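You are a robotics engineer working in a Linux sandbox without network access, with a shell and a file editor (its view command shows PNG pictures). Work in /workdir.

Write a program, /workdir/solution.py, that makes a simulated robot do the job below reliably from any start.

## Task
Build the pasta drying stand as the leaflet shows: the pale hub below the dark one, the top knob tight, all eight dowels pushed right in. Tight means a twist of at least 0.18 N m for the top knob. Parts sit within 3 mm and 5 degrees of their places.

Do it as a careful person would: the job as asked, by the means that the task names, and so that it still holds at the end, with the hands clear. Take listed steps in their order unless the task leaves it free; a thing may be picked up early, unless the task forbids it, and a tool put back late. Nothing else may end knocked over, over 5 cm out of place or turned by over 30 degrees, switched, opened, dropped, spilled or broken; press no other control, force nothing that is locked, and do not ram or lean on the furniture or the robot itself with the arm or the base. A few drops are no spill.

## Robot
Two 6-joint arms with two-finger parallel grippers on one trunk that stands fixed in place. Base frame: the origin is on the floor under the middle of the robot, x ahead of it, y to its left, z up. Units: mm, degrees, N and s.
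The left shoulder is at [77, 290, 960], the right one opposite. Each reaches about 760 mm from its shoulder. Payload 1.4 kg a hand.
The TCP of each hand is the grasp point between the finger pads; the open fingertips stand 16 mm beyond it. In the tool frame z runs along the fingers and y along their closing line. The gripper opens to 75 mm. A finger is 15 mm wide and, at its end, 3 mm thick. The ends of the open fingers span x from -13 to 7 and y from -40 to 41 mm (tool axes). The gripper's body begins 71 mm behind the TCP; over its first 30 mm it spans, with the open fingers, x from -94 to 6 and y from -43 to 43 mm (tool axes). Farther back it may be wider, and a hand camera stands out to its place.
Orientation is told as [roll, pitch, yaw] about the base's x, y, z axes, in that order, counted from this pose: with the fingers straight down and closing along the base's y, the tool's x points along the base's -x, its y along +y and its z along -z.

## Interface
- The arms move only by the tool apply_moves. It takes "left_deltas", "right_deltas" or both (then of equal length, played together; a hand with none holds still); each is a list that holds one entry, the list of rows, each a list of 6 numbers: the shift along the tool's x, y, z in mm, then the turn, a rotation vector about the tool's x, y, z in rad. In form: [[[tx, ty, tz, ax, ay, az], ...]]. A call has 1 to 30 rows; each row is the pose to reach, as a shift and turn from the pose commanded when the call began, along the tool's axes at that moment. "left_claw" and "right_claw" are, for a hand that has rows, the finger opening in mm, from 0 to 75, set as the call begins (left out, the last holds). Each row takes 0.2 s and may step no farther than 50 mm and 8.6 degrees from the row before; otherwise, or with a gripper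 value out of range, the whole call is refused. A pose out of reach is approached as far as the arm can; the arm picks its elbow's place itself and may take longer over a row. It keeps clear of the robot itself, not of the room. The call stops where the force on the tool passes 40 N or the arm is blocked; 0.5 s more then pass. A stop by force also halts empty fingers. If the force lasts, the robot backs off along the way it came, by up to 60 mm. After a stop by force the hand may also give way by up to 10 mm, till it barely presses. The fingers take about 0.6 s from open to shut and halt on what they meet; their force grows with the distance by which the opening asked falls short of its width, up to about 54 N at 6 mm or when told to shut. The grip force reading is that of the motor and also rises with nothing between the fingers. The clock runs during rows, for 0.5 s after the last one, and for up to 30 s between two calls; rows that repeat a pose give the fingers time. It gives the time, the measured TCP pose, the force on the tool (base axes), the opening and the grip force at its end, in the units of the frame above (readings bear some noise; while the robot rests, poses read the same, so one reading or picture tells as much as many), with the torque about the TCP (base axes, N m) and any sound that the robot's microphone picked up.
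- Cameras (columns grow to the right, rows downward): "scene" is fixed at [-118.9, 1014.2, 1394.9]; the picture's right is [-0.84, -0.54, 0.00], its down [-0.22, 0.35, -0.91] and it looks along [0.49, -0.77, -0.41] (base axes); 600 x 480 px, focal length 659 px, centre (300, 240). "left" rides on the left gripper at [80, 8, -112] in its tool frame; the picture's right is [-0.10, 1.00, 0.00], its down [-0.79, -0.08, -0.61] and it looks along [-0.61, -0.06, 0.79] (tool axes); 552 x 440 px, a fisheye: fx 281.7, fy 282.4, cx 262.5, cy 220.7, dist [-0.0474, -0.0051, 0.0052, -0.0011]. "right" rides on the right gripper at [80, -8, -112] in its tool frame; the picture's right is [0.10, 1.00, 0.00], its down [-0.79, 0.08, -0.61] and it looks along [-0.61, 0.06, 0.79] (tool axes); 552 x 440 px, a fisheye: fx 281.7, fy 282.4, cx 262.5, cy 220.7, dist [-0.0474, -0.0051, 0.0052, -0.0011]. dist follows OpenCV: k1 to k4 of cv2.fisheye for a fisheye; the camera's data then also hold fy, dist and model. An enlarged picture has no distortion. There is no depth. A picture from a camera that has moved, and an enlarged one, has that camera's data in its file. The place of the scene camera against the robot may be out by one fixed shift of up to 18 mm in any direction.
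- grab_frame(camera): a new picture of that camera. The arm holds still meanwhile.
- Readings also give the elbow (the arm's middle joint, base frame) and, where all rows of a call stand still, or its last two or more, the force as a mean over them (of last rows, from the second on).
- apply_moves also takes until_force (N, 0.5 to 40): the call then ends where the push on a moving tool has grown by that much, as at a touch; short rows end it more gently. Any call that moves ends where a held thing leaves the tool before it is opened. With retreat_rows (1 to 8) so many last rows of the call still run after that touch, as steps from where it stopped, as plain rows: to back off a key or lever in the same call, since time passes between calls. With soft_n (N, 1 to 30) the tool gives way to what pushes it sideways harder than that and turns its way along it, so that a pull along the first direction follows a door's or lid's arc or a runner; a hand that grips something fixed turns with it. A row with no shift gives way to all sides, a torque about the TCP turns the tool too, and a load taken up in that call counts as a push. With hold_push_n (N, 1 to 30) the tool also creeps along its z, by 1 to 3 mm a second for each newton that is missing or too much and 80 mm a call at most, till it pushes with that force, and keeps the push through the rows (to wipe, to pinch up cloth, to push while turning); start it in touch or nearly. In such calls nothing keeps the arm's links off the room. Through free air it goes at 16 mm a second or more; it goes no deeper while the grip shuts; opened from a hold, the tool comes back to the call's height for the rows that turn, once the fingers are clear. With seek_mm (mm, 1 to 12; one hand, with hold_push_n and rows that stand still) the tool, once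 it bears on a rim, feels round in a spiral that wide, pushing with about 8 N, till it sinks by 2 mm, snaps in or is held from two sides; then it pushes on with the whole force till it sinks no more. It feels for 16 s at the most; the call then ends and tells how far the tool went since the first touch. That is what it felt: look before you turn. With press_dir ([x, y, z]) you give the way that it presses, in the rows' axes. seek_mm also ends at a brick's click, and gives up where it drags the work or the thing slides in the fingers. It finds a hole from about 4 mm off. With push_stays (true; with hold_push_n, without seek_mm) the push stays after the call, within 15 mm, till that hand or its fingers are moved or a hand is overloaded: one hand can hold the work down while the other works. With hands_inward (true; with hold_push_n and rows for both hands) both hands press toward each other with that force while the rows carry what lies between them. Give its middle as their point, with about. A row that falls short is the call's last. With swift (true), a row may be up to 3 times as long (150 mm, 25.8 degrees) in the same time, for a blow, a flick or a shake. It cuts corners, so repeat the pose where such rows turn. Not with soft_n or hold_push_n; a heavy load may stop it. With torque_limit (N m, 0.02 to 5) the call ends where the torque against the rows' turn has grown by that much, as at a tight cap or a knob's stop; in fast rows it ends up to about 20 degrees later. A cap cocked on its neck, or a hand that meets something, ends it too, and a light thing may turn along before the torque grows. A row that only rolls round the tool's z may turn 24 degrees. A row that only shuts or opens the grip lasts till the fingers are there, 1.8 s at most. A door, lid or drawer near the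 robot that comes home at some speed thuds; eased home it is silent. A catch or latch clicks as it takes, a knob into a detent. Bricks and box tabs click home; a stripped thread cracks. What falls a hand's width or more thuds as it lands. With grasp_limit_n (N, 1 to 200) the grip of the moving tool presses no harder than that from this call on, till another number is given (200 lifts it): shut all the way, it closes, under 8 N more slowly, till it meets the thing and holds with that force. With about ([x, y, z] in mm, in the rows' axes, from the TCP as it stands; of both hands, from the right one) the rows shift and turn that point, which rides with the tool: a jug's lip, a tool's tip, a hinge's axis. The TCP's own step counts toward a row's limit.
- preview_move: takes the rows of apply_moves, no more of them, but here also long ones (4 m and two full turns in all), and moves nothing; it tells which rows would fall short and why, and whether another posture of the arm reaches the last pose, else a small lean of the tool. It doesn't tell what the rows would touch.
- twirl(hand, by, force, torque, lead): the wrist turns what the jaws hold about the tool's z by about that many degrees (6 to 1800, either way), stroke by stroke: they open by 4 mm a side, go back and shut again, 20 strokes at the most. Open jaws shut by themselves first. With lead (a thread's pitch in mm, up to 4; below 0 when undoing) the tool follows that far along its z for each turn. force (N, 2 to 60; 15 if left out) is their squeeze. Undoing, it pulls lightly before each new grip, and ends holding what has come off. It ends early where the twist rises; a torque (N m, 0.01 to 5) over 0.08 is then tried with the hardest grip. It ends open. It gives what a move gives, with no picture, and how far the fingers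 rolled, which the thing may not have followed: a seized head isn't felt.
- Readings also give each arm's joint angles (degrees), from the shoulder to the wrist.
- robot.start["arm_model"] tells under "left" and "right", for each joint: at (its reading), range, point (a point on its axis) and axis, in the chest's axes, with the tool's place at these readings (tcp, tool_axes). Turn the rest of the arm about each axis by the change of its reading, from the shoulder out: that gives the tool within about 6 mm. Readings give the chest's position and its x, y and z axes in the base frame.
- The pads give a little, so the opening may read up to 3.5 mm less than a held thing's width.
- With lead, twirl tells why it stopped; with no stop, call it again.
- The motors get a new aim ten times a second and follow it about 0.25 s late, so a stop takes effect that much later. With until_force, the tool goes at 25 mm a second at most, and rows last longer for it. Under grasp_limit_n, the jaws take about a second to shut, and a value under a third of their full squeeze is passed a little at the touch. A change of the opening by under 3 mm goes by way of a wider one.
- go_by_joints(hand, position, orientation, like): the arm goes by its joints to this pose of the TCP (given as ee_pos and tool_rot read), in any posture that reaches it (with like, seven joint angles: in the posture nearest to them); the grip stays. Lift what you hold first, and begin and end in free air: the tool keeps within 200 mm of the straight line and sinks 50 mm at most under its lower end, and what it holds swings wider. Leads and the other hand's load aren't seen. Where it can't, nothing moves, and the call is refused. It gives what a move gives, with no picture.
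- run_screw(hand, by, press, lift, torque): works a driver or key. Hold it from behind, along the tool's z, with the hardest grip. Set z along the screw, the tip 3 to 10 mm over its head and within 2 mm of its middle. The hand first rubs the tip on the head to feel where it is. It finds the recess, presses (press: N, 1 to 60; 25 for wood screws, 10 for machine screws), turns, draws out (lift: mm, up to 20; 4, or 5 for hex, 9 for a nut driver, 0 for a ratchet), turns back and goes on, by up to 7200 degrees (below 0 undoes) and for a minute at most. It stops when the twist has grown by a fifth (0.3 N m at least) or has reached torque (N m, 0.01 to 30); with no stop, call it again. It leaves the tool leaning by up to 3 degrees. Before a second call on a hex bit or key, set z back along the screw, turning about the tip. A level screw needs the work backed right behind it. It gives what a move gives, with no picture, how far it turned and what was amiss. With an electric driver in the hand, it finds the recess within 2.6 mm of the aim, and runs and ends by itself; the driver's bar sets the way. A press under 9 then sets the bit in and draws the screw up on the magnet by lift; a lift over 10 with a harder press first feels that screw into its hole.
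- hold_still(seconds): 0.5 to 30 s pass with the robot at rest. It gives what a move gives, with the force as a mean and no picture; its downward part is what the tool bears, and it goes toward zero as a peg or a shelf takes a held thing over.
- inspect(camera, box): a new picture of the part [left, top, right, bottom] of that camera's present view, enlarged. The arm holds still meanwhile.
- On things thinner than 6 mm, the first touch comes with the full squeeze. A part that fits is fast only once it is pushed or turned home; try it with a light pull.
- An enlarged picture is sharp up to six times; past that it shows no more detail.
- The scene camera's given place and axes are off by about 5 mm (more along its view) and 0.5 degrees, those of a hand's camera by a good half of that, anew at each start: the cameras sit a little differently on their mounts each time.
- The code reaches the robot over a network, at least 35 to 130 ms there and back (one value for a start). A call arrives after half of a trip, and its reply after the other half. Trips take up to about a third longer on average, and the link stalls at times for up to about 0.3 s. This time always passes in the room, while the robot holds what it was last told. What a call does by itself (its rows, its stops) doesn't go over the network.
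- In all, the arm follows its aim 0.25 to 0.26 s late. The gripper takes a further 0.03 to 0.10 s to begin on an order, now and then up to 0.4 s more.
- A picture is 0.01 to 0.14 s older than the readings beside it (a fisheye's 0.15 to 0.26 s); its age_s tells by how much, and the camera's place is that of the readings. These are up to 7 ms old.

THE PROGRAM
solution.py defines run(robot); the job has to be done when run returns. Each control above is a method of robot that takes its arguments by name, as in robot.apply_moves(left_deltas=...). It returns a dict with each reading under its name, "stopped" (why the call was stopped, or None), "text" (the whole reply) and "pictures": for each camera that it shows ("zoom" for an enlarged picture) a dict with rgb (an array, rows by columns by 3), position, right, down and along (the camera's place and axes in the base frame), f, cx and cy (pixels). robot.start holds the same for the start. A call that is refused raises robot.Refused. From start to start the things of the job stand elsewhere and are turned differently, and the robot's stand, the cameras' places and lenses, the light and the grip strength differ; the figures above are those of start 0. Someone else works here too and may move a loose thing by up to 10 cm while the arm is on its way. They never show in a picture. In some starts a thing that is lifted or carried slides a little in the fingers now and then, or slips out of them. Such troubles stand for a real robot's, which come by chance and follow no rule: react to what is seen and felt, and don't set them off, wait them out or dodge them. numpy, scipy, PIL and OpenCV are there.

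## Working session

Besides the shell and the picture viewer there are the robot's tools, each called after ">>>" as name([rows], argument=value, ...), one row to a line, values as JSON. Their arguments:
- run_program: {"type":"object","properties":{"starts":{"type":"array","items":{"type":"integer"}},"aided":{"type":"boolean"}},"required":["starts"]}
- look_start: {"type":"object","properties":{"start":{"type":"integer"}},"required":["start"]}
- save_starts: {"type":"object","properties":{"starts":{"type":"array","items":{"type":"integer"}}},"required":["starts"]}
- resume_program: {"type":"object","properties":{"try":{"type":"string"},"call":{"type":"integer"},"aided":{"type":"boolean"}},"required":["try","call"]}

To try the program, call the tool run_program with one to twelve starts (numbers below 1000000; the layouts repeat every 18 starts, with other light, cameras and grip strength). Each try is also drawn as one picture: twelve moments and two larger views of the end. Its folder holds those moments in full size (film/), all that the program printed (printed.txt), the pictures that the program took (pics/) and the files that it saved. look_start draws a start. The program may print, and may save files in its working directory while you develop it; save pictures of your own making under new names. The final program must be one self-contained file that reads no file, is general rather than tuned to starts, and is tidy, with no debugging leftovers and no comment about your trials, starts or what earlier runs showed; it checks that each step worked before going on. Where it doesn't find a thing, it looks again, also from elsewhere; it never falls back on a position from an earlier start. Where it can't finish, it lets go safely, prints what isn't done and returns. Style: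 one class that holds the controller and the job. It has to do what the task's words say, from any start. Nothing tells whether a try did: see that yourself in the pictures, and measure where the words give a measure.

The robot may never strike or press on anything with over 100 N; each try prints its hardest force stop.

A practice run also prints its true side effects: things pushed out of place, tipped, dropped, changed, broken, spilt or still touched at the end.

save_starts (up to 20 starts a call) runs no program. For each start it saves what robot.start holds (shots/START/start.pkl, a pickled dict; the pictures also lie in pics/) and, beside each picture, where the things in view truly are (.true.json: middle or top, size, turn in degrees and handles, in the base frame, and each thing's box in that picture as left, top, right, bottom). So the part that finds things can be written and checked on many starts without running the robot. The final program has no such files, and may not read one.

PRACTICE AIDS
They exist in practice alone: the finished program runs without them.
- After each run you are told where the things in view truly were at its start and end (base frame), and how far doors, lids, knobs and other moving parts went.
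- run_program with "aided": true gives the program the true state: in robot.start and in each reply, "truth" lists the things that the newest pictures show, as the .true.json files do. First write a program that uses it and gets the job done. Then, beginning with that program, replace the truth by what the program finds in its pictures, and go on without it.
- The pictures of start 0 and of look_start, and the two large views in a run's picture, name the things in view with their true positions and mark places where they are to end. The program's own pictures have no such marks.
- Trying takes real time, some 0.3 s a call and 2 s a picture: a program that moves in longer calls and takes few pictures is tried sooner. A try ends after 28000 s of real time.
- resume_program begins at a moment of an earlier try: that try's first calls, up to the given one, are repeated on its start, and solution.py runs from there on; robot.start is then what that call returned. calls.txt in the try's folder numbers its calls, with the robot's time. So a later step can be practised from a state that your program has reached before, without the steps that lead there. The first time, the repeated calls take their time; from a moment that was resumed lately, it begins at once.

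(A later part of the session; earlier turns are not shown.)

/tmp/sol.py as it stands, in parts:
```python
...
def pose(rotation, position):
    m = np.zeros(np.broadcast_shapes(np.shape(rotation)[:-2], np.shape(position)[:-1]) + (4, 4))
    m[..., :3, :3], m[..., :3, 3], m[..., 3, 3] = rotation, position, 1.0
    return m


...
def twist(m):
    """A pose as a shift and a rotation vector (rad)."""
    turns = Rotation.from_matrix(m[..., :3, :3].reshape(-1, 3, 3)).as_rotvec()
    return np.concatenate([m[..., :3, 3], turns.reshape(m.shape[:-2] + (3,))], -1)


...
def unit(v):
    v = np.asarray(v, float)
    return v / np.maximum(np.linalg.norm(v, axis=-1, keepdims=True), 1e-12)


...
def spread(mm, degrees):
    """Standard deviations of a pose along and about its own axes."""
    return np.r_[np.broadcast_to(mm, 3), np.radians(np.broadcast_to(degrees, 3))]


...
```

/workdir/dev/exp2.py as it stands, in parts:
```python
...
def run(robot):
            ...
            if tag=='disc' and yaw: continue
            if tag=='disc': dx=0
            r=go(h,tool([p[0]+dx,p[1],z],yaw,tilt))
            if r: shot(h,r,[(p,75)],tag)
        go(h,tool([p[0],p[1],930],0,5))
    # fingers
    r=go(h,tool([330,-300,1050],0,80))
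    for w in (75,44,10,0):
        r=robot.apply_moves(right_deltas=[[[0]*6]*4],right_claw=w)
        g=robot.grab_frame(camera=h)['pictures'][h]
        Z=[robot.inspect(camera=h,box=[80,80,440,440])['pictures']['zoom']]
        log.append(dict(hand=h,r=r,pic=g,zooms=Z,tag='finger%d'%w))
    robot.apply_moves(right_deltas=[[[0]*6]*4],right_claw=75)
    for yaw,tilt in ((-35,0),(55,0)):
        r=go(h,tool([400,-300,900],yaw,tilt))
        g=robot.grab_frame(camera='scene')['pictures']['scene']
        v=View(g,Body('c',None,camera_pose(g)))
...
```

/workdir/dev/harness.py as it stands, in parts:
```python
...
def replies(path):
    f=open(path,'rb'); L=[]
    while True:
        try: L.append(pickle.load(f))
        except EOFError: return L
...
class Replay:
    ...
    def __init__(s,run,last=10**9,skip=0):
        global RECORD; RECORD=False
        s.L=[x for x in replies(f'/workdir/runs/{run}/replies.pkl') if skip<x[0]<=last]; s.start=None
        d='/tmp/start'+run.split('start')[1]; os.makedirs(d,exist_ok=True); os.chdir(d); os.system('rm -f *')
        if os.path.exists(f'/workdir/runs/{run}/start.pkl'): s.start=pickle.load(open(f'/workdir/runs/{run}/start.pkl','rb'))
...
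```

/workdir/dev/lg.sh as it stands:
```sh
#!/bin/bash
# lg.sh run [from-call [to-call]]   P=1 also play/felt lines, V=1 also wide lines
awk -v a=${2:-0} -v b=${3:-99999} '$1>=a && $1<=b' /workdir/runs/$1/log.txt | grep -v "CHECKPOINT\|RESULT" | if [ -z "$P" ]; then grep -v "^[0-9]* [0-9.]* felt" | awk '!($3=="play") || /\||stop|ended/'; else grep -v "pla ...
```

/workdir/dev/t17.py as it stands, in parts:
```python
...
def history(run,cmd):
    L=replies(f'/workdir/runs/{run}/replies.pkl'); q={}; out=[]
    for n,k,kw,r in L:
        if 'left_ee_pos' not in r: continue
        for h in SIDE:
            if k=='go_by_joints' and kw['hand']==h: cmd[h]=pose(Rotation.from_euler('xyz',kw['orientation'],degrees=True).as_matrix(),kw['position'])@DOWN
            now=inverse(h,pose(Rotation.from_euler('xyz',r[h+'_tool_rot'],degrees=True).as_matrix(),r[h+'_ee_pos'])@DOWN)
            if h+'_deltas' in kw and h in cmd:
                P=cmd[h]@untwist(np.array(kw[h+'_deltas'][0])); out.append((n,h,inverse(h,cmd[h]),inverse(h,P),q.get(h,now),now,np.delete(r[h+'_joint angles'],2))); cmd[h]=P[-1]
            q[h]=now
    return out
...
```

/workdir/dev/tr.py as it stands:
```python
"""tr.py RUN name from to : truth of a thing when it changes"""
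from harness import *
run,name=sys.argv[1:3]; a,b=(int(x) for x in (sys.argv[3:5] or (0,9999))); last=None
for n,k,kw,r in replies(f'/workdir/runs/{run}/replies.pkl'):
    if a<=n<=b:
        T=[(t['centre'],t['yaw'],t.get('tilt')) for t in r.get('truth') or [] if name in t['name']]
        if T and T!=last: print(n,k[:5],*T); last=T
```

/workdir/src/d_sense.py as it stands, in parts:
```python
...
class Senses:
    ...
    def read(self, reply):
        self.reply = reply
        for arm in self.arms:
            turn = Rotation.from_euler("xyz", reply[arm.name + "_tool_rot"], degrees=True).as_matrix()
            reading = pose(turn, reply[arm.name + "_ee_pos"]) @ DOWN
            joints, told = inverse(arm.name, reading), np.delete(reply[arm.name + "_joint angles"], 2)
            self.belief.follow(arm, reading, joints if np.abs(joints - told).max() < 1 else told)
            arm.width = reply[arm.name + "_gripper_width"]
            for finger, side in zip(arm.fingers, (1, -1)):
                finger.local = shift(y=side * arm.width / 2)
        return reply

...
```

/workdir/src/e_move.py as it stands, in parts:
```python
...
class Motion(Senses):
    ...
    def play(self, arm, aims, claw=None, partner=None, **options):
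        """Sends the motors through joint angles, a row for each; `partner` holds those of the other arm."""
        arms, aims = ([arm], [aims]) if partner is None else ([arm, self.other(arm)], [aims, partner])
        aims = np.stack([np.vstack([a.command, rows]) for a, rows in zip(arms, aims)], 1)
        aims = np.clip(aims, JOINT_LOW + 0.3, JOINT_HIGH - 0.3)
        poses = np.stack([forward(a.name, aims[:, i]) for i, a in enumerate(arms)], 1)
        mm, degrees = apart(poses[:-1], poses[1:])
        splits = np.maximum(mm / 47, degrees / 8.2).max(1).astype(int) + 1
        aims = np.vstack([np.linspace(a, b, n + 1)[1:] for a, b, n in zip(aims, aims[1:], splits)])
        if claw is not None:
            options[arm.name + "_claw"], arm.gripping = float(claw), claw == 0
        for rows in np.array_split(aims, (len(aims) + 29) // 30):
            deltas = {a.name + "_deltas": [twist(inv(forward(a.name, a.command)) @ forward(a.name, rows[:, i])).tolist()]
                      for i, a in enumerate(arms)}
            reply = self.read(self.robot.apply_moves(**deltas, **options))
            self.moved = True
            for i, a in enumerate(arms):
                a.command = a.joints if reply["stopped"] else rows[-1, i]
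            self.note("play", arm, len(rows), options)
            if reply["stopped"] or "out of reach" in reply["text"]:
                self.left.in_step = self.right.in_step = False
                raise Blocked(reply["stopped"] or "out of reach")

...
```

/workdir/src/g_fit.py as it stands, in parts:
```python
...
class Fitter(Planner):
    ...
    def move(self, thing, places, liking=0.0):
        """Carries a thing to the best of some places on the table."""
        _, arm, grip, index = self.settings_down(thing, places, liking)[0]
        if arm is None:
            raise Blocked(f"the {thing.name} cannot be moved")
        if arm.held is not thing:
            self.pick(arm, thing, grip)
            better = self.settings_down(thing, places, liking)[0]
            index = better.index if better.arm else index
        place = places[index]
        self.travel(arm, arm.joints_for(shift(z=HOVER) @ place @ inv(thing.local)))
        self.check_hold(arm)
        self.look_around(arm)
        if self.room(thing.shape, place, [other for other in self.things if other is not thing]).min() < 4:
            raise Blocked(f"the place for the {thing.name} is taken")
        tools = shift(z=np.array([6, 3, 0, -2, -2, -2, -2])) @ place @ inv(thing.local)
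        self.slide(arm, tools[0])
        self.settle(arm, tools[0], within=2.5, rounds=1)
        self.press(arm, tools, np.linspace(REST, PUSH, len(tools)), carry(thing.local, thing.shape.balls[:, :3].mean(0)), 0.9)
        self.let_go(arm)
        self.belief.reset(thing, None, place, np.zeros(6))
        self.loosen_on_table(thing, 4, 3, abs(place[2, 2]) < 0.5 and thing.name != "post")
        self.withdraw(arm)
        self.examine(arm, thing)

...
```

```bash
cd /workdir; cat > dev/t30.py <<'E'
from harness import *
for run in sys.argv[1:]:
    print(run); L=replies(f'/workdir/runs/{run}/replies.pkl')
    def T(r,h):
        return pose(Rotation.from_euler("xyz", r[h+"_tool_rot"], degrees=True).as_matrix(), r[h+"_ee_pos"])@DOWN
    def dw(r,p):
        t=r.get('truth') or []; H=[x for x in t if 'hub' in x['name']]; D=[x for x in t if x['name']=='dowel']
        if not H or not D: return None
        d=min(D,key=lambda x:np.linalg.norm(np.array(x['centre'])-p)); h=min(H,key=lambda x:abs(x['centre'][2]-d['centre'][2]))
        v=np.array(d['centre'])-h['centre']; return v if np.linalg.norm(np.array(d['centre'])-p)<45 else None
    for i,(n,k,kw,r) in enumerate(L):
        if k=='apply_moves' and 25<kw.get('left_claw',0)<29 and r['left_ee_pos'][2]>900 and 'right_deltas' in L[i+1][2]:
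            A,B,C=T(L[i-1][3],'left'),T(r,'left'),T(L[i+2][3],'left'); p=A[:3,3]
            b=[v for x in L[i-4:i] if (v:=dw(x[3],p)) is not None]; a=[v for x in L[i+4:i+7] if (v:=dw(x[3],p)) is not None]
            if not a or not b: continue
            u=unit(b[-1]*[1,1,0])
            print(n,'r %.1f -> %.1f'%(np.hypot(*b[-1][:2]),np.hypot(*a[-1][:2])),'z %.0f'%b[-1][2],'roll %.0f'%np.degrees(np.arcsin(A[2,1])),'toolz·u %.2f'%(A[:3,2]@u),'open',(twist(inv(A)@B)[:3]).round(1),'out %.1f'%((B-A)[:3,3]@u),'withdraw',(twist(inv(B)@C)/spread(1,1)).round(0))
    del L
E
python3 dev/t30.py 037_start3 037_start13 037_start16 037_start17
```

```text
037_start3Traceback (most recent call last):
  File "/workdir/dev/t30.py", line 13, in <module>
    A,B,C=T(L[i-1][3],'left'),T(r,'left'),T(L[i+2][3],'left'); p=A[:3,3]
          ~^^^^^^^^^^^^^^^^^^
  File "/workdir/dev/t30.py", line 5, in T
    return pose(Rotation.from_euler("xyz", r[h+"_tool_rot"], degrees=True).as_matrix(), r[h+"_ee_pos"])@DOWN
                                           ~^^^^^^^^^^^^^^^
KeyError: 'left_tool_rot'
```

```bash
cd /workdir; sed -i "s/A,B,C=T(L\[i-1\]\[3\],'left')/A,B,C=T(next(x[3] for x in L[i-1::-1] if 'left_tool_rot' in x[3]),'left')/" dev/t30.py; python3 dev/t30.py 037_start3 037_start13 037_start16 037_start17
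```

```text
037_start3
763 r 91.8 -> 92.3 z 0 roll 13 toolz·u -0.53 open [-0.5 -0.1  0.1] out -0.5 withdraw [ -0.   0. -39.  -0.   0.   0.]
846 r 90.8 -> 92.7 z 0 roll 8 toolz·u -0.57 open [-0.1  0.  -0. ] out -0.1 withdraw [ -1.  -2. -40.   0.  -0.  -0.]
942 r 91.7 -> 91.7 z 1 roll -10 toolz·u -0.57 open [-0.1 -0.2 -0. ] out -0.1 withdraw [ -3.  -1. -42.   0.  -0.  -0.]
1011 r 91.5 -> 92.1 z 0 roll 0 toolz·u -0.58 open [-0.7 -0.6 -0.1] out -0.5 withdraw [ -2.  -1. -40.   0.  -0.  -0.]
1066 r 91.2 -> 92.2 z 0 roll 52 toolz·u -0.54 open [-0.5 -0.4  0.2] out -0.6 withdraw [ -4.   8. -43.  -1.  -1.  -0.]
1119 r 91.4 -> 94.4 z 0 roll -64 toolz·u -0.54 open [-1.8  0.3  0.3] out -1.7 withdraw [ -2.  -9. -41.   1.  -0.  -0.]
1183 r 92.0 -> 96.0 z 0 roll -63 toolz·u -0.54 open [-0.1 -0.1  0.1] out -0.1 withdraw [ -3.  -8. -42.   1.  -0.   0.]
1253 r 91.5 -> 91.4 z 1 roll -53 toolz·u -0.56 open [-0.2  0.1 -0. ] out -0.2 withdraw [ -4.  -8. -40.   1.  -0.   0.]
1332 r 91.8 -> 92.7 z 0 roll -49 toolz·u -0.57 open [-0.  -0.1  0. ] out -0.0 withdraw [ -2.   0. -41.  -0.  -0.   0.]
1428 r 91.4 -> 91.4 z 0 roll -12 toolz·u -0.54 open [-3.9 -0.5 -0.4] out -3.0 withdraw [ -2.  -2. -41.   0.  -0.  -0.]
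037_start13
794 r 91.8 -> 92.2 z 1 roll -0 toolz·u -0.52 open [-0.2  0.1  0.1] out -0.3 withdraw [  0.  -2. -41.   0.  -0.   0.]
855 r 90.9 -> 91.3 z 0 roll -48 toolz·u -0.53 open [-0.1  0.   0. ] out -0.1 withdraw [  0.  -5. -41.   0.  -0.  -0.]
908 r 91.2 -> 91.0 z 0 roll -38 toolz·u -0.52 open [-1.   0.2  0.5] out -1.1 withdraw [ -0.  -6. -40.   1.   0.  -0.]
961 r 91.8 -> 91.7 z 0 roll -39 toolz·u -0.52 open [-1.3 -1.7 -0.3] out -0.9 withdraw [-21. -25. -67.   1.  10.   0.]
1149 r 91.2 -> 91.0 z 0 roll -44 toolz·u -0.53 open [-2.6 -1.   0.9] out -2.7 withdraw [  2.  -0. -38.   0.  -0.  -0.]
1192 r 91.2 -> 91.4 z 0 roll 70 toolz·u -0.53 open [-2.   0.4  0.6] out -2.1 withdraw [ -0.   4. -39.  -0.  -0.   1.]
1276 r 91.8 -> 91.8 z 0 roll -60 toolz·u -0.52 open [-0.1 -0.2  0. ] out -0.1 withdraw [  0.  -4. -39.   0.  -1.   1.]
1374 r 91.1 -> 91.8 z 0 roll -65 toolz·u -0.40 open [ 0.  -0.4 -0.2] out 0.1 withdraw [  2.  -4. -40.   0.  -0.   0.]
1454 r 91.7 -> 91.7 z 1 roll -0 toolz·u -0.53 open [-0.   0.2 -0.1] out 0.0 withdraw [  1.  -1. -39.   0.  -0.   0.]
037_start16
767 r 91.4 -> 91.4 z 2 roll -30 toolz·u -0.52 open [-0.6  0.1  0.1] out -0.6 withdraw [  0.  -1. -39.  -0.  -0.   0.]
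825 r 90.4 -> 91.6 z 0 roll -9 toolz·u -0.54 open [-0.9 -0.1  0.3] out -0.9 withdraw [  0.  -0. -40.  -0.  -0.  -0.]
887 r 91.3 -> 91.7 z 0 roll -9 toolz·u -0.54 open [-0.5  0.1  0. ] out -0.4 withdraw [ -1.   0. -40.  -0.  -0.   0.]
942 r 91.5 -> 91.5 z 0 roll 0 toolz·u -0.55 open [-1.6  0.  -0.4] out -1.1 withdraw [  0.  -1. -40.  -0.  -0.  -0.]
998 r 91.4 -> 91.4 z 0 roll -50 toolz·u -0.54 open [ 0.1  0.2 -0.1] out 0.2 withdraw [  1.  -1. -40.  -0.  -0.   0.]
1066 r 91.4 -> 91.9 z 0 roll 52 toolz·u -0.53 open [-0.5  0.1  0.2] out -0.5 withdraw [ -1.   3. -42.  -0.   0.   0.]
1129 r 91.3 -> 91.7 z 1 roll -54 toolz·u -0.54 open [-0.2 -0.  -0. ] out -0.2 withdraw [  0.  -1. -40.   0.  -0.   0.]
1198 r 91.2 -> 91.7 z 1 roll -54 toolz·u -0.53 open [-0.3  0.1 -0.1] out -0.2 withdraw [  1.  -0. -41.   0.  -0.  -0.]
037_start17
718 r 92.0 -> 92.0 z 1 roll 4 toolz·u -0.50 open [-0.5  0.   0.2] out -0.5 withdraw [  5.   3. -39.   0.   1.  -0.]
901 r 91.1 -> 92.1 z 0 roll 4 toolz·u -0.51 open [-0.3 -0.3  0.1] out -0.3 withdraw [  4.   3. -40.   0.   0.  -0.]
960 r 91.4 -> 92.1 z 1 roll 3 toolz·u -0.59 open [-0.3 -0.1 -0. ] out -0.2 withdraw [ -4.   4. -41.  -0.  -0.   0.]
1056 r 91.3 -> 92.6 z 1 roll 4 toolz·u -0.61 open [-0.1 -0.2  0.3] out -0.3 withdraw [  0.   4. -40.  -0.   0.   0.]
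1114 r 91.3 -> 91.8 z 0 roll 15 toolz·u -0.56 open [-0.1  0.  -0.1] out 0.0 withdraw [  0.   3. -40.  -1.  -0.   0.]
1171 r 91.2 -> 91.2 z 0 roll 19 toolz·u -0.56 open [-0.4 -0.1  0.1] out -0.4 withdraw [  0.   4. -41.  -0.   0.   0.]
```

```bash
cd /workdir; P=1 V=1 W=190 bash dev/lg.sh 037_start13 610 655 | sed 's/| stops so far.*//'; python3 dev/tr.py 037_start13 drilled 600 660
```

```text
610 play r 2 {'right_claw': 50.1} F [-1. -0. -2.] w 50.1 at [415.7 -59.6 1070.4] 
610 DONE fit knob cpu 96 01:32
611 play l 16 F [0. -0. 1.] w 74.5 at [273. 380.5 995.] 
612 play r 9 {'right_claw': 52.0} F [0. -1. -1.] w 52.3 at [416.3 -60.5 1072.8] 
613 play l 13 {'left_claw': 68.0} F [0. 0. 1.] w 67.7 at [311. 27.1 812.] 
615 wide l:pos91 l:blo88 MISSED foot cross
616 play l 5 F [-4. 4. 12.] w 67.7 at [319.8 13.6 781.5] 
619 play l 1 {'left_claw': 0.0} F [-2. 3. 8.] w 0.0 at [324.2 7.4 783.9] 
619 TROUBLE the foot is not between the fingers < tighten hold_foot
620 play l 2 F [-3. 1. 2.] w 0.0 at [324.5 7. 784.8] 
621 play l 2 {'left_claw': 26.0} F [-1. 1. -2.] w 26.1 at [324.5 7. 785.] 
622 play l 4 F [2. -2. -1.] w 26.1 at [315.5 14.3 823.1] 
623 play r 2 F [-2. -0. -1.] w 52.3 at [416.2 -60.2 1073.3] 
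624 play r 2 {'right_claw': 52.3} F [-2. -2. -2.] w 52.3 at [416.3 -59.9 1073.5] 
625 play r 5 F [-0. -1. -2.] w 52.3 at [396. -73. 1124.4] 
626 play l 14 F [1. -1. -2.] w 26.1 at [268.9 379.8 985.8] 
627 play r 3 {'right_claw': 56.0} F [3. 1. 3.] w 56.4 at [391. -78.1 1105.5] 
629 wide r:dis96 r:kno93 r:pos75 r:pal57 r:dar47 r:blo100 r:spa91 MISSED foot cross
630 look r:kno99 r:dis98 r:spa95 MISSED pale rod dark
630 stand [435.6 -67.1 57.5] knob [0.1 0.7 271.6]
631 play r 5 F [-2. -2. -1.] w 56.4 at [433.4 -70.9 1068.] 
632 play l 14 {'left_claw': 68.0} F [1. -1. 1.] w 67.8 at [315.4 10.5 808.1] 
634 wide l:pos75 l:blo77 MISSED foot cross
635 play l 5 F [-3. 4. 5.] w 67.8 at [327.6 -3.6 771.4] 
638 play l 1 {'left_claw': 0.0} F [-0. 1. 1.] w 0.2 at [328. -2.4 764.6] 
638 TROUBLE the foot is not between the fingers < tighten hold_foot
639 play l 2 F [1. -0. 0.] w 0.2 at [327.5 -2.8 764.9] 
640 play l 2 {'left_claw': 26.0} F [0. -0. -1.] w 26.0 at [327.2 -2.8 764.9] 
641 play l 6 F [2. -1. -1.] w 26.0 at [317. 5.3 842.1] 
642 play r 2 F [-1. 1. -1.] w 56.4 at [433.8 -70.9 1068.8] 
643 play r 2 {'right_claw': 56.4} F [0. -0. -1.] w 56.4 at [433.8 -70.9 1068.8] 
644 play r 4 F [1. 0. 0.] w 56.4 at [413.1 -84.1 1100.2] 
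645 play l 14 F [2. -0. 0.] w 26.0 at [272.7 381.6 990.4] 
646 play r 1 {'right_claw': 56.0} F [-0. 0. -1.] w 56.4 at [413.1 -84.1 1100.6] 
648 wide r:dis95 r:kno98 r:pos87 r:foo100 r:pal98 r:dar94 r:cro96 r:blo100 r:rod88 r:spa91
649 look r:kno100 r:dis95 r:pal100 r:dar97 r:rod62 r:spa98
649 stand [454.6 -74.8 70.5] knob [0.2 0.6 271.6]
650 play r 5 F [-0. 0. -0.] w 56.4 at [452.6 -77.1 1066.9] 
651 play l 18 {'left_claw': 68.0} F [-3. 4. 2.] w 68.1 at [374.2 -44.2 797.2] 
653 wide l:pos100 l:foo100 l:cro92 l:blo81 l:rod95
654 play l 5 F [-0. 1. 1.] w 68.1 at [400.6 -55.6 759.8] 
600 hold_ ([420.0, -56.0, 755.0], 66.0, 0)
604 apply ([420.0, -56.0, 755.0], 67.0, 0)
616 apply ([427.0, -60.0, 755.0], 70.0, 0)
619 apply ([440.0, -66.0, 755.0], 67.0, 0)
635 apply ([447.0, -69.0, 755.0], 70.0, 0)
636 apply ([449.0, -69.0, 755.0], 70.0, 0)
638 apply ([458.0, -73.0, 755.0], 71.0, 0)
657 apply ([458.0, -74.0, 755.0], 71.0, 0)
```

```bash
cd /workdir; P=1 V=1 W=190 bash dev/lg.sh 037_start3 541 585 | sed 's/| stops so far.*//'; python3 dev/tr.py 037_start3 drilled 530 590; sed -n 95,216p src/b_shapes.py
```

```text
541 play r 2 {'right_claw': 50.1} F [-1. -1. -2.] w 50.2 at [382.9 1.9 1069.2] 
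541 DONE fit knob cpu 99 01:30
542 play l 13 F [-1. -1. 0.] w 74.5 at [277.2 374.6 992.8] 
543 play r 9 {'right_claw': 52.0} F [-0. 2. 1.] w 51.9 at [383.7 1. 1069.] 
544 play l 13 {'left_claw': 68.0} F [-0. 1. 2.] w 68.0 at [353.9 117.8 809.8] 
546 wide l:pos76 MISSED foot cross
547 play l 5 F [1. 0. 3.] w 67.5 at [354.3 111.5 787.7] in row 4 (left hand): the force on the tool passed its limit at 40 N (the readings are from after the stop) 
547 TROUBLE stopped in row 4 (left hand): the force on the tool passed its limit at 40 N (the readings are from after the stop); the commanded pose is now the measured one < tighten hold_foo
548 play l 2 F [-0. 1. 1.] w 67.6 at [354.2 111.3 787.7] 
549 play l 2 {'left_claw': 67.5} F [0. 2. 1.] w 67.6 at [354.2 111.3 787.7] 
550 play l 4 F [0. -0. -1.] w 67.6 at [349.8 122.1 825.7] 
551 play r 2 F [-1. -1. -0.] w 51.9 at [382.5 1.5 1068.6] 
552 play r 2 {'right_claw': 51.9} F [-0. -1. -1.] w 51.9 at [382.4 1.5 1068.7] 
553 play r 5 F [-1. -2. -2.] w 51.9 at [365. -13.3 1116.2] 
555 play l 13 F [1. -0. -2.] w 67.6 at [273.2 372.4 983.9] 
557 play r 3 {'right_claw': 56.0} F [2. 3. 2.] w 56.1 at [362.2 -19.7 1104.] 
559 wide r:spa91 r:kno95 r:pal50 r:dis98 MISSED cross dark post foot
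560 look r:kno99 r:spa85 r:dis98 MISSED dark pale
560 stand [385.8 6.3 -160.4] knob [0.1 0.3 271.5]
561 play r 5 F [-2. -2. -0.] w 56.1 at [384.3 1.6 1069.7] 
562 play l 12 {'left_claw': 68.0} F [1. 0. 1.] w 67.6 at [349.5 116. 808.3] 
564 wide l:pos88 MISSED foot cross
565 play l 5 F [-3. 6. 20.] w 67.5 at [350.9 102.2 785.] 
568 play l 1 {'left_claw': 0.0} F [-4. 3. 15.] w 0.1 at [355.8 92.8 785.6] 
568 TROUBLE the foot is not between the fingers < tighten hold_foot
569 play l 2 F [-0. -0. 3.] w 0.1 at [356.9 93.5 787.6] 
570 play l 2 {'left_claw': 26.0} F [-2. 0. 0.] w 26.0 at [357. 93.6 787.7] 
571 play l 4 F [0. -1. -1.] w 26.0 at [353.6 106.6 825.1] 
572 play r 2 F [-2. -1. -2.] w 56.1 at [384.5 1.1 1069.8] 
573 play r 2 {'right_claw': 56.1} F [-2. -1. -1.] w 56.1 at [384.5 1.3 1069.7] 
574 play r 4 F [-1. -0. -1.] w 56.1 at [367.2 -14.9 1102.4] 
575 play l 12 F [0. -0. -1.] w 26.0 at [274.1 372.4 984.3] 
576 play r 1 {'right_claw': 56.0} F [1. 2. 1.] w 56.1 at [367. -14.9 1103.4] 
578 wide r:spa87 r:kno98 r:pal97 r:dar88 r:dis98 MISSED cross foot
579 look r:kno99 r:spa97 r:pal100 r:dar97 r:dis98
579 stand [395.1 -8.7 -149.3] knob [0.2 0.3 271.4]
580 play r 4 F [-1. -1. -0.] w 56.1 at [395.2 -12.6 1067.9] 
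581 play l 12 {'left_claw': 68.0} F [0. 1. 1.] w 68.2 at [332.5 101.6 808.6] 
583 wide l:foo87 l:pos80 l:cro89
584 play l 5 F [-0. 1. 0.] w 68.2 at [335.8 89.1 761.4] 
530 apply ([387.0, 7.0, 755.0], -146.0, 0)
565 apply ([391.0, 0.0, 755.0], -146.0, 0)
568 apply ([398.0, -9.0, 755.0], -149.0, 0)
587 apply ([397.0, -9.0, 755.0], -149.0, 0)
        for a, b in (ends, ends[::-1]):
            self.line(EYE, a, b, [0, 0, 0], [0, 0, 0], radius, self.FLANK)
        return self.solid(polygon(radius, 12), z0 + bevels[0] / 3, z1 - bevels[1] / 3)

    def round_hole(self, radius, at):
        out, tangent = self.circle(radius)
        self.add(at, out * radius, tangent, [0, 0, 1], -out, 0.0, self.RIM)
        return self

    def square_hole(self, width, at):
        corners = np.c_[rectangle(width, width), np.zeros(4)]
        for a, b in zip(corners, np.roll(corners, -1, 0)):
            self.line(at, a, b, [0, 0, 1], -unit(a + b), 0.0, self.RIM)
        return self

    def bore(self, width, height):
        return self.square_hole(width, shift(z=height / 2)).square_hole(width, rot("x", 180) @ shift(z=height / 2))

    def outline(self, eye):
        """The edge points that face an eye: places, tangents, the way out of the material, colours and kinds.

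        The kind is 0 on the outline, 1 on a crease between two faces in sight and 2 on a hole's rim."""
        centre, tangent, n1, n2 = (self.rows[:, i:i + 3] for i in (0, 3, 6, 9))
        radius, kind = self.rows[:, 12], self.rows[:, 13]
        ray = eye - centre
        across = ray - dot(ray, tangent)[:, None] * tangent
        side = unit(np.cross(tangent, ray))
        a, b = dot(unit(ray), n1), dot(unit(ray), n2)
        corner, rim, flank = (kind == k for k in (self.CORNER, self.RIM, self.FLANK))
        side *= np.where(dot(side, np.where(rim[:, None], n2, n1 + n2)) < 0, -1, 1)[:, None]
        crease = corner & (a > 0) & (b > 0)
        near = (radius / np.maximum(np.linalg.norm(across, axis=1), radius + 1e-6))[:, None]
        out = np.where(crease[:, None], unit(n1 + n2), side * np.sqrt(1 - near ** 2) + unit(across) * near)
        keep = flank | rim & (a > 0.15) | corner & (np.maximum(a, b) > 0) & ~(
            crease & ((radius > 1.6) | (np.minimum(a, b) < 0.08)))
        points = centre + radius[:, None] * out
        return points[keep], tangent[keep], side[keep], self.rows[keep, 14].astype(int), (crease + 2 * rim)[keep]

    def hides(self, points, eye, margin=-0.1):
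        """Which of the points lie behind the solids, grown by a margin, as seen from an eye."""
        hidden = np.zeros(len(points), bool)
        for planes in self.solids:
            start = points @ planes[:, :3].T - planes[:, 3] - margin
            end = planes[:, :3] @ eye - planes[:, 3] - margin
            if (end < 0).all() or ((end > 0) & (start.min(0) > 0)).any():
                continue
            cut = start / np.where(np.abs(start - end) < 1e-9, 1e-9, start - end)
            enter = np.where(start > 0, np.where(end > 0, 2.0, cut), 0.0).max(1)
            leave = np.where((start <= 0) & (end > 0), cut, 1.0).min(1)
            hidden |= enter < leave
        return hidden

    def distance(self, points):
        """A lower bound for the points' distance from the solids."""
        return np.min([(points @ planes[:, :3].T - planes[:, 3]).max(-1) for planes in self.solids], 0)


def bar(notch_up):
    at = rot("x", 90 if notch_up else -90)
    shape = Shape("wood").prism([[-130, -15], [130, -15], [130, 15], [22.35, 15], [22.35, 0], [-22.35, 0],
                                 [-22.35, 15], [-130, 15]], -22, 22, 0.5, at, convex=False)
    for x, y, width, height in ((0, -7.5, 260, 15), (76.2, 0, 107.6, 30), (-76.2, 0, 107.6, 30)):
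        shape.solid(rectangle(width, height) + [x, y], -22, 22, at)
    return shape.square_hole(18.65, shift(z=0 if notch_up else 15)).fill(15, np.linspace(-118, 118, 13), (-10, 10))


def hub(colour, phase):
    shape = Shape(colour, 1.5).prism(polygon(28 / np.cos(np.pi / 8), 8, 22.5), -14, 14, 0.4).bore(14.5, 28)
    for k in range(4):
        shape.round_hole(5.32, rot("z", phase + 90 * k) @ shift(28) @ rot("y", 90))
    return shape.fill(14, (-12, 12), (-12, 12))


def finger(side):
    """Sections of a finger: place along the tool, back edge, inner and outer face."""
    sections = ((16, -2.95, 0, 3.45), (-11.23, -29.2, 1.17, 8.16), (-40, -54, 3.05, 20.1), (-55, -94, 3, 25),
                (-66, -94, 3, 25))
    rings = [np.array([[6.4, side * inner, z], [6.4, side * outer, z], [back, side * outer, z], [back, side * inner, z]])
             for z, back, inner, outer in sections]
    shape = Shape("hand", 1.5)
    for k, (a, b) in enumerate(zip(rings, rings[1:])):
        shape.hull(np.vstack([a, b]))
        normals = [unit(np.cross(b[j] - a[j], a[(j + 1) % 4] - a[j])) * side for j in range(4)]
        for j in (0, 1, 3) if k < 2 else ():
            shape.line(EYE, a[j], b[j], normals[j], normals[j - 1], 0.3, Shape.CORNER)
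        if k == 0:
            shape.line(EYE, a[0] - [0, side * 0.7, 0], a[1] + [0, side * 0.7, 0], normals[0], [0, 0, 1], 0.3,
                       Shape.CORNER)
    for radius, x, y, z in ((2, (-1, 4.5), 1.8, 14), (2.7, (-11, -4, 3.7), 3, 4), (3.6, (-25, -12, 3), 4.6, -11),
                            (6, (-35, -17, 0), 8, -25), (9, (-45, -24, -3), 11.5, -40),
                            (11, (-83, -57, -31, -5), 14, -59)):
        shape.fill(radius, x, side * y, z)
    return shape


CAMERA_BALL = np.array([83, 0, -120, 22])
BARS = ("foot", "cross")
SHAPES = {
    "foot": bar(True).round_hole(4.3, shift(105, 0, 15)),
    "cross": bar(False),
    "post": Shape("wood").prism(rectangle(18, 18), -28.5, 0, 0.8).prism(rectangle(26, 26), 0, 160, 1.7)
    .prism(rectangle(14, 14), 160, 265).paint("steel").cylinder(2.8, 265, 279.5)
    .fill(9, z=-19.5).fill(13, z=np.linspace(13, 147, 8)).fill(7, z=np.linspace(170, 272, 9)),
    "rod": Shape("wood").cylinder(4, -70, 30).paint("blue").cylinder(8, 30, 70, (1.5, 4))
    .fill(4, z=np.linspace(-66, 26, 9)).fill(8, z=(38, 50, 62)),
    "block": Shape("wood").prism(rectangle(50, 50), -15, 15).round_hole(4.75, shift(z=15)),
    "pale": hub("wood", 45),
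    "dark": hub("dark", 0),
    "spacer": Shape("green", 1.5).cylinder(15.78, -20, 20).bore(14.5, 40).fill(15.8, z=(-4, 4)),
    "disc": Shape("white", 1.5).cylinder(23.9, -5, 5, (0.8, 0.8)).bore(14.9, 10).fill(5, (-14, 0, 14), (-14, 0, 14)),
    "knob": Shape("red", 1.5).cylinder(11.8, 0, 17, (0.5, 0.1)).cylinder(16.9, 17, 31, (0.3, 5)).fill(15.5, z=15.5),
    "dowel": Shape("wood").cylinder(5, -80, 80, (1.4, 1.4)).fill(5, z=np.linspace(-75, 75, 13)),
    "rails": Shape("dark").solid(rectangle(16, 44) + [9, 0], 42, 58).solid(rectangle(16, 44) + [9, 0], -58, -42),
    "trunk": Shape("hand").solid(rectangle(410, 890), 0, 866, shift(-40)).solid(polygon(68, 10), 0, 1020, shift(60, 300))
    .solid(polygon(68, 10), 0, 1020, shift(60, -300)),
    "finger+": finger(1),
    "finger-": finger(-1),
    "palm": Shape("hand").solid(rectangle(95, 94), -85, -63, shift(-42)).solid(polygon(29, 10), -195, -80, shift(-44))
    .solid(rectangle(30, 30), -135, -108, shift(88))
    .fill(12, (-78, -44, -6), (-36, 0, 36), -76).fill(31, -44, 0, (-105, -140, -175))
    .fill(19, *CAMERA_BALL[:3]).fill(12, (0, 25, 50), 0, -130),
}
```

```bash
cd /workdir; P=1 V=1 W=190 bash dev/lg.sh 037_start3 510 541 | sed 's/| stops so far.*//'; python3 dev/tr.py 037_start3 drilled 480 545;  P=1 V=1 W=190 bash dev/lg.sh 037_start13 595 610 | sed 's/| stops so far.*//'; python3 dev/tr.py 037_start13 drilled 560 610
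```

```text
510 play r 5 F [-1. 1. -1.] w 32.1 at [376.5 -376.2 813.1] 
512 wide r:foo81 r:kno75 r:blo100 r:rod74 r:pos75 r:cro89
513 look r:kno72
513 held error [1.0 0.0 -0.2 -0.3 -0.8 0.2]
514 play r 20 F [-0. -2. -1.] w 32.1 at [388.4 -1.5 1113.4] 
515 play l 13 {'left_claw': 75.0} F [1. -0. -0.] w 74.5 at [339.9 101.1 1156.3] 
517 wide l:spa94 l:kno80 l:pal94 l:dar79 l:dis90
519 look l:kno89 l:dar93 l:dis96 r:kno96 r:pos62 r:dar93 r:dis99
519 SEEN [0.6 -1.1 37.0 1.3 -1.0 0.4] foot [390.2 4.]
520 play r 4 F [4. 2. 2.] w 32.1 at [388.1 -0.8 1084.3] 
523 look l:kno87 l:dar93 l:dis94 r:kno69 r:pos57 r:dar95 r:dis100
523 SEEN [-0.5 -0.2 6.8 -0.1 0.2 1.1] foot [390. 4.]
528 look l:kno85 l:dar93 l:dis96 r:kno69 r:pos71 r:dar95 r:dis100
528 SEEN [0.0 0.6 4.9 0.2 0.3 1.7] foot [390. 4.1]
529 play r 9 F [1. 1. 2.] w 32.1 at [385.3 -1. 1069.] 
529 felt [-3.3 -1.0 -7.8 -0.6 1.3 0.2]
530 play r 10 F [0. 1. 2.] w 32.1 at [386.5 -1.7 1068.6] 
530 felt [-2.8 -0.2 -8.0 0.1 0.2 23.0]
532 wide l:spa97 l:kno97 l:pal44 l:dis92 MISSED dark
534 look l:kno95 l:dis92 r:kno66 r:dis98 MISSED dark
534 SEEN [0.0 -0.0 -7.9 -0.0 0.2 24.2] foot [387.5 5.2]
535 play r 11 F [-1. -2. 1.] w 32.1 at [382.2 2.4 1068.3] 
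537 wide l:spa89 l:kno92 l:pal53 l:dar48 l:dis88
539 look l:kno86 l:dis91 r:kno67 r:dis96 MISSED pale dark
539 SEEN [0.1 0.1 -8.1 -0.1 -0.2 -19.8] foot [385.6 5.5]
540 play r 2 F [-1. -2. -3.] w 32.1 at [382.6 2.1 1069.4] 
541 play r 2 {'right_claw': 50.1} F [-1. -1. -2.] w 50.2 at [382.9 1.9 1069.2] 
541 DONE fit knob cpu 99 01:30
480 apply ([391.0, 4.0, 755.0], -164.0, 0)
530 apply ([387.0, 7.0, 755.0], -146.0, 0)
597 look l:kno71 l:dis90 l:pal100 l:dar94 l:spa88 r:kno72 r:dis100 r:dar96 MISSED post
597 SEEN [0.5 0.9 5.2 0.3 0.0 0.8] foot [421. -56.2]
598 play r 9 F [2. 1. 2.] w 32.1 at [416. -61.2 1069.3] 
598 felt [-3.9 0.2 -7.9 0.5 1.5 0.0]
599 play r 10 F [-3. -1. -2.] w 32.1 at [416.6 -61.2 1068.1] 
599 felt [-2.7 1.0 -9.0 0.1 0.2 22.7]
601 wide l:dis97 l:kno89 l:pos71 l:pal63 l:blo92 l:spa88 MISSED foot dark
603 look l:kno91 l:dis98 l:spa91 r:kno66 r:dis99 MISSED pale dark
603 SEEN [0.2 0.3 -7.9 -0.1 0.0 20.4] foot [417.9 -57.1]
604 play r 11 F [-1. -2. 1.] w 32.1 at [414.6 -58.5 1068.1] 
606 wide l:dis97 l:kno53 l:pal74 l:blo90 l:spa91 MISSED foot dark
608 look l:kno73 l:dis99 l:spa94 r:kno69 r:dis98 MISSED pale rod dark
608 SEEN [0.3 0.4 -8.0 -0.0 0.1 -21.3] foot [419.1 -57.]
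609 play r 2 F [-2. -2. -4.] w 32.1 at [415.9 -58.7 1070.2] 
610 play r 2 {'right_claw': 50.1} F [-1. -0. -2.] w 50.1 at [415.7 -59.6 1070.4] 
610 DONE fit knob cpu 96 01:32
560 apply ([423.0, -55.0, 755.0], 49.0, 0)
598 apply ([423.0, -56.0, 755.0], 49.0, 0)
599 apply ([420.0, -56.0, 755.0], 66.0, 0)
604 apply ([420.0, -56.0, 755.0], 67.0, 0)
```

```bash
cd /workdir; P=1 W=150 bash dev/lg.sh 037_start16 505 626 | grep -E "felt|SEEN|TROUB|MISSED" | sed 's/| stops so far.*//'; python3 dev/tr.py 037_start16 drilled 490 640;  P=1 W=150 bash dev/lg.sh 037_start17 535 572 | grep -E "felt|SEEN|TROUB|MISSED"; python3 dev/tr.py 037_start17 drilled 510 580; for r in 035_start10 035_start11 035_start12 035_start15 034_start4 034_start8; do echo $r; a=$(grep -m1 "DONE fit disc" runs/$r/log.txt | cut -d' ' -f1); b=$(grep -m1 "DONE fit knob" runs/$r/log.txt | cut -d' ' -f1); P=1 W=150 bash dev/lg.sh $r $((a+1)) $b | grep -E "felt|TROUB" | paste -sd' '; done
```

```text
514 SEEN [-3.0 0.8 34.9 -0.4 -0.6 2.2] foot [363.1 -48.7]
518 SEEN [-0.5 0.1 9.8 -0.1 -0.1 2.7] foot [362.9 -48.4]
524 SEEN [-0.3 0.2 4.1 0.0 0.3 1.3] foot [362.9 -48.2]
525 felt [-3.0 1.0 -2.5 0.4 0.4 -0.1]
526 felt [-0.3 -0.2 -2.1 -0.3 0.3 23.6]
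527 felt [-0.4 -1.4 21.2 -0.1 -0.2 0.3]
531 SEEN [-1. -1.9 21.2 -0.1 -0.2 2.2] foot [363. -48.3]
535 SEEN [-0.6 0.8 10.9 -0.1 0.0 2.3] foot [362.9 -48.1]
541 SEEN [-0. 1.0 4.9 -0.3 -0.1 1.9] foot [362.9 -48.]
542 felt [-2.7 0.5 -2.3 0.2 0.2 -0.0]
543 felt [-0.4 -0.7 -2.1 -0.5 0.2 23.6]
544 felt [-0.1 -1.6 19.1 -0.0 -0.3 0.2]
548 SEEN [-0.1 -1.7 18.9 0. -0.3 2.8] foot [363.1 -48.4]
552 look l:kno89 l:dis88 l:dar72 r:kno67 r:dis100 r:dar93 MISSED post
552 SEEN [-1.3 0.7 9.3 -0.0 0.1 1.6] foot [363. -48.3]
558 SEEN [0.3 0.8 4.9 0.2 -0.0 1.9] foot [363.1 -48.3]
559 felt [-0.7 -1.0 -1.8 -0.0 0.3 0.1]
560 felt [-1.1 -0.7 -2.2 -0.5 0.4 23.7]
561 felt [-1.6 -1.4 20.1 -0.1 -0.1 0.2]
565 SEEN [-2.3 -1.6 20.0 -0.1 -0.2 3.5] foot [362.9 -48.7]
565 TROUBLE the knob does not go onto the stud < fit start_thread
572 SEEN [0.6 0.8 33.4 -0.6 -0.4 0.7] foot [363. -48.9]
576 look l:kno89 l:dis69 l:dar68 r:kno64 r:dis100 r:dar97 MISSED post
576 SEEN [-0.3 1.3 9.8 -0.2 0.1 2.1] foot [362.9 -48.7]
582 look l:kno88 l:dis80 l:dar68 r:kno64 r:dis100 r:dar94 MISSED post
582 SEEN [-0.8 -0.3 4.2 0.1 -0.1 1.7] foot [362.8 -48.5]
583 felt [-2.0 0.3 -2.2 0.2 0.3 0.1]
584 felt [-0.1 -1.4 -1.9 -0.5 0.2 23.8]
585 felt [-0.3 -2.5 19.6 -0.1 0.0 0.3]
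589 look l:kno93 l:dis77 l:dar68 r:kno65 r:dis100 r:dar94 MISSED post
589 SEEN [-0.9 -3.3 19.7 -0.0 0.0 2.6] foot [363.2 -48.3]
593 look l:kno89 l:dis72 l:dar68 r:kno68 r:dis100 r:dar90 MISSED post
593 SEEN [-1.7 0.1 8.9 -0.1 0.2 2.2] foot [363.1 -48.2]
597 look l:kno91 l:dis83 l:dar71 r:kno65 r:dis100 r:dar94 MISSED post
597 SEEN [0.4 0.6 4.5 -0.1 -0.0 1.4] foot [363. -48.2]
598 felt [-1.4 1.7 -2.1 0.5 0.5 0.2]
599 felt [-1.4 -0.1 -2.1 -0.3 0.2 23.4]
600 felt [-1.8 -0.4 20.0 -0.0 -0.0 0.3]
604 look l:kno90 l:dis78 l:dar72 r:kno67 r:dis100 r:dar92 r:rod100 MISSED post
604 SEEN [-2.2 -0.9 20.1 -0.0 -0.0 2.5] foot [363.3 -48.3]
608 SEEN [-1.3 0.1 9.1 0.0 0.0 1.5] foot [363.2 -48.2]
612 SEEN [0.5 0.6 4.2 0.0 -0.1 1.7] foot [363.2 -48.2]
613 felt [-1.7 0.7 -2.1 0.0 0.3 0.1]
614 felt [-1.1 0.2 -8.2 0.7 0.5 23.6]
618 SEEN [-0.0 0.2 -7.8 0.0 0.1 27.5] foot [363.6 -48.7]
623 SEEN [0.1 0.2 -7.8 -0.2 0.2 -14.4] foot [364.4 -48.2]
490 apply ([364.0, -48.0, 755.0], -2.0, 0)
537 SEEN [-0.6 -0.8 6.9 -0.1 -0.1 0.8] foot [324.4 102.8]
543 SEEN [0.5 1.2 3.8 0.5 -0. 3.0] foot [324.3 102.8]
549 SEEN [-0.2 1.4 3.8 0.5 0.1 1.5] foot [324.3 102.8]
553 SEEN [0.4 -1.3 3.9 0.0 0. 0.4] foot [324.3 102.8]
554 felt [0.7 -1.9 -2.2 -0.0 0.2 -0.2]
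555 felt [-2.2 -1.2 -7.6 -0.4 1.0 23.6]
559 SEEN [-0.0 0.0 -7.8 -0.1 0.2 23.4] foot [324.7 102.4]
564 SEEN [0.0 0.2 -7.9 -0.1 -0.0 -18.4] foot [324.5 102.7]
510 inspe ([324.0, 103.0, 755.0], -136.0, 0)
554 apply ([324.0, 102.0, 755.0], -136.0, 0)
555 apply ([324.0, 103.0, 755.0], -136.0, 0)
035_start10
618 felt [-1.7 0.9 -7.7 0.9 0.8 0.0]
035_start11
550 felt [-3.9 0.9 -8.3 0.5 1.3 -0.0]
035_start12
605 felt [-2.1 0.2 -2.2 0.2 0.5 0.0] 611 felt [-1.5 -0.7 12.7 0.0 1.2 -0.8] 636 felt [-1.8 -0.2 -2.1 0.0 0.4 0.0] 642 felt [-1.0 1.4 19.1 0.0 0.2 -0.2] 656 felt [-1.5 -0.2 -2.3 -0.0 0.3 0.]
035_start15
553 felt [-1.4 1.3 -1.7 0.2 0.2 0.0]
034_start4
602 felt [-3.1 -0.6 -7.9 -0.0 1.5 -0.3] 604 TROUBLE out of reach < fit start_thread follow play 605 felt [-0.2 2.4 19.6 0.8 0.0 23.4] 625 felt [-2.8 -0.1 -2.0 -0.1 0.5 -0.1] 627 TROUBLE out of reach < fit start_thread follow play 628 felt [-1.2 2.7 18.8 0.3 0.1 14.6] 648 felt [-2.0 0.2 -2.1 0.0 0.3 -0.0] 650 TROUBLE out of reach < fit start_thread follow play 651 felt [-2.1 2.0 16.8 0.5 0.4 17.6] 675 felt [-3.3 0.6 -7.8 0.0 1.4 0.1]
034_start8
533 felt [-1.3 0.2 -2.4 -0.1 0.3 0.1] 535 TROUBLE out of reach < fit start_thread follow play 536 felt [-5.6 0.8 19.8 0.2 0.2 15.7] 556 felt [-2.3 -1.2 -7.7 -0.1 1.4 -0.0]
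```

```bash
cd /workdir; P=1 W=150 bash dev/lg.sh 035_start12 600 665 | grep -vE " look " | sed 's/| stops so far.*//' | head -60; python3 dev/tr.py 035_start12 post 595 665 | head -20; grep -n -A22 "def start_thread" old/src4/h_job.py
```

```text
604 SEEN [0.7 -0.3 3.8 0.5 0.7 2.5] foot [393.4 -24.3]
605 play r 9 F [-0. -1. 0.] w 32.1 at [390.1 -27.1 1075.7] 
605 felt [-2.1 0.2 -2.2 0.2 0.5 0.0]
606 play r 11 F [-1. -1. 1.] w 32.1 at [391.7 -23.1 1075.6] 
610 SEEN [-1.2 0.4 -1.5 -0.0 -0.1 -40.6] foot [393.3 -24.7]
611 play r 10 F [0. 1. -2.] w 32.1 at [394.3 -26. 1090.5] 
611 felt [-1.5 -0.7 12.7 0.0 1.2 -0.8]
615 SEEN [14.7 -0.8 11.9 -0.0 -0.7 0.3] foot [386.2 -34.4]
619 SEEN [-0.0 0.5 8.6 -0.0 -0.1 2.7] foot [385.7 -34.4]
624 SEEN [-0.7 -1.5 5.2 0.0 -0.1 2.4] foot [385.4 -34.3]
629 SEEN [0.1 1.1 4.0 -0.1 -0.3 0.9] foot [385.3 -34.3]
635 SEEN [-0.4 -0.2 4.1 -0.1 -0.2 2.8] foot [385.2 -34.3]
636 play r 21 F [0. 0. 3.] w 32.1 at [382.6 -35.9 1075.8] 
636 felt [-1.8 -0.2 -2.1 0.0 0.4 0.0]
637 play r 11 F [-0. -0. 1.] w 32.1 at [383.6 -32.1 1076.2] 
641 SEEN [-1.8 1.1 -1.7 0.2 -0.4 -42.2] foot [384.4 -34.5]
642 play r 10 F [2. 2. 2.] w 32.1 at [384.6 -33.1 1097.1] 
642 felt [-1.0 1.4 19.1 0.0 0.2 -0.2]
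646 SEEN [1.6 1.8 18.5 0.3 0.3 -3.1] foot [384.7 -35.9]
650 SEEN [-1.0 0.1 8.3 -0.0 0.2 1.1] foot [384.8 -35.6]
655 SEEN [0.9 -0.4 3.5 0.2 -0.0 0.9] foot [384.8 -35.4]
656 play r 21 F [-1. -1. 1.] w 32.1 at [383.4 -35.6 1075.6] 
656 felt [-1.5 -0.2 -2.3 -0.0 0.3 0.]
657 play r 11 F [-1. -3. -4.] w 32.1 at [383.7 -31.1 1070.] 
661 SEEN [-0.4 0.3 -8.0 0.6 -0.0 -43.0] foot [384.2 -35.3]
662 play r 2 F [4. 4. 5.] w 32.1 at [385.3 -31.7 1070.9] 
663 play r 2 {'right_claw': 50.1} F [-2. -1. -2.] w 49.9 at [385.3 -32.2 1070.3] 
663 DONE fit knob cpu 121 22:42
664 play l 18 F [2. -1. 1.] w 74.6 at [273.2 381.1 994.3] 
665 play r 15 {'right_claw': 52.0} F [0. 1. 0.] w 51.8 at [382.8 -35.8 1069.3] 
595 inspe ([393.0, -24.0, 894.0], -38.0, 0)
606 apply ([394.0, -24.0, 895.0], -38.0, 1)
607 hold_ ([394.0, -24.0, 895.0], -38.0, 0)
609 inspe ([393.0, -24.0, 894.0], -38.0, 0)
610 inspe ([393.0, -24.0, 895.0], -38.0, 0)
611 apply ([385.0, -33.0, 895.0], -7.0, 0)
612 hold_ ([385.0, -34.0, 894.0], -7.0, 0)
636 apply ([385.0, -33.0, 895.0], -7.0, 0)
637 apply ([386.0, -34.0, 895.0], -7.0, 0)
642 apply ([385.0, -34.0, 894.0], -7.0, 0)
656 apply ([385.0, -34.0, 895.0], -7.0, 0)
657 apply ([385.0, -33.0, 895.0], -8.0, 0)
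663 apply ([385.0, -34.0, 894.0], -8.0, 0)
89:    def start_thread(self, m):
90-        """Sets the knob on the stud and turns it until the thread has taken."""
91-        for search in (0, 1.5, 2.5):
92-            self.aim(m)
93-            self.land(m, search)
94-            turning = [placed(height=m.state()[2], turn=turn) for turn in np.linspace(0, -FIRST_TURN, 10)]
95-            self.follow(m.arm, m.tools(np.array(turning)), 30, PUSH)
96-            if self.leave_knob(m):
97-                return
98-            self.back_out(m)
99-            self.see(m)
100-        raise Blocked("the knob does not go onto the stud")
101-
102-    def tighten(self):
103-        """Runs the knob down to the disc and turns it tight, while the other hand holds the foot."""
104-        knob, arm, holder = self.one("knob"), self.turner, self.feeder
105-        self.park(holder)
106-        tilt, first, last = self.knob_stroke(arm)
107-        self.reach_knob(arm, 0, tilt)
108-        self.hold_foot(holder)
109-        tilt, first, last = self.knob_stroke(arm)
110-        gap, idle = self.knob_gap(arm), 0
111-        while idle < 3:
```

```bash
cd /workdir; P=1 V=1 W=190 bash dev/lg.sh 037_start13 366 400 | sed 's/| stops so far.*//'; python3 dev/tr.py 037_start13 spacer 300 400
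```

```text
366 look l:pal95 l:pos79 l:foo100 r:pal100 r:pos86 r:foo100 r:cro100 r:rod82
366 SEEN [0.0 -0.0 -105.0 0.0 0.2 0.1] foot [421.4 -57.3]
366 SITS [0.0 -0.0 -0.0 0.0 0.2 0.1]
366 DONE fit pale cpu 66 01:24
366 plan spacer right 1.5
367 play l 19 F [3. -1. -1.] w 74.5 at [272.5 380.2 991.] 
368 play r 25 {'right_claw': 53.5} F [1. -0. 2.] w 54.2 at [430.6 -325.8 814.8] 
370 wide r:dis79 r:kno95 r:foo86 r:dar73 r:cro82 r:blo95 MISSED spacer
370 question spacer [428.0 -322.8] bare True found False
370 TROUBLE the spacer lies otherwise than it did < fit pick
371 play r 11 {'right_claw': 75.0} F [3. 1. 1.] w 74.9 at [381.1 -281.9 1015.5] 
373 wide r:dis79 r:kno81 r:pos86 r:pal91 r:dar96 r:cro100 r:blo100 r:rod100 MISSED foot
374 identify spacer [406. -387.] spacer True [1.4 1.4 1.4]
374 plan spacer right 1.5
375 play r 13 {'right_claw': 53.5} F [-0. 1. 2.] w 53.9 at [406.5 -390.2 811.7] 
377 wide r:kno96 r:pos86 r:foo81 r:pal91 r:dar75 r:cro83 r:blo79 r:spa100 MISSED disc
377 question disc [588.2 -32.8] bare False found False
378 look r:spa99
379 play r 4 F [1. 0. 0.] w 53.9 at [403.5 -388.4 770.5] 
381 look r:spa97 MISSED finger+ finger-
382 TROUBLE stopped in row 2 (right hand): the force on the tool passed its limit at 40 N (the readings are from after the stop); the commanded pose is now the measured one < fit pick settle
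383 play r 2 F [-1. 2. 0.] w 53.8 at [401.8 -387.5 763.7] 
384 play r 2 {'right_claw': 53.6} F [-2. -0. 0.] w 53.8 at [401.9 -387.5 763.8] 
385 play r 5 F [1. -1. -2.] w 53.8 at [387.4 -402.4 816.4] 
385 plan spacer right 1.5
387 play r 2 {'right_claw': 49.5} F [-1. -1. 0.] w 50.0 at [401.4 -388.1 812.1] 
389 wide r:dis85 r:kno96 r:pos82 r:foo80 r:pal90 r:dar69 r:cro84 r:blo84 r:spa100
390 look r:spa99
391 play r 4 F [-0. 0. 1.] w 50.0 at [404.1 -387.6 773.3] 
393 look r:spa97 MISSED finger+ finger-
395 pick error spacer [0.0 -0.4 -0.3 -0.4 0.3 0.2]
396 play r 1 {'right_claw': 0.0} F [1. -0. 0.] w 30.7 at [403. -388.4 763.9] 
397 play r 5 F [1. 0. -2.] w 30.7 at [403.3 -388.4 809.1] 
399 look r:spa61 MISSED finger+ finger-
399 held error [1.2 -0.4 -2. -1.2 -0.5 0.6]
400 play r 24 F [-4. -3. -4.] w 30.7 at [420.4 -63.2 1095.7] 
300 inspe ([432.0, -321.0, 760.0], -120.0, 0)
368 apply ([407.0, -385.0, 760.0], -120.0, 0)
397 apply ([407.0, -385.0, 805.0], -120.0, 0)
400 apply ([424.0, -61.0, 1093.0], -132.0, 2)
```

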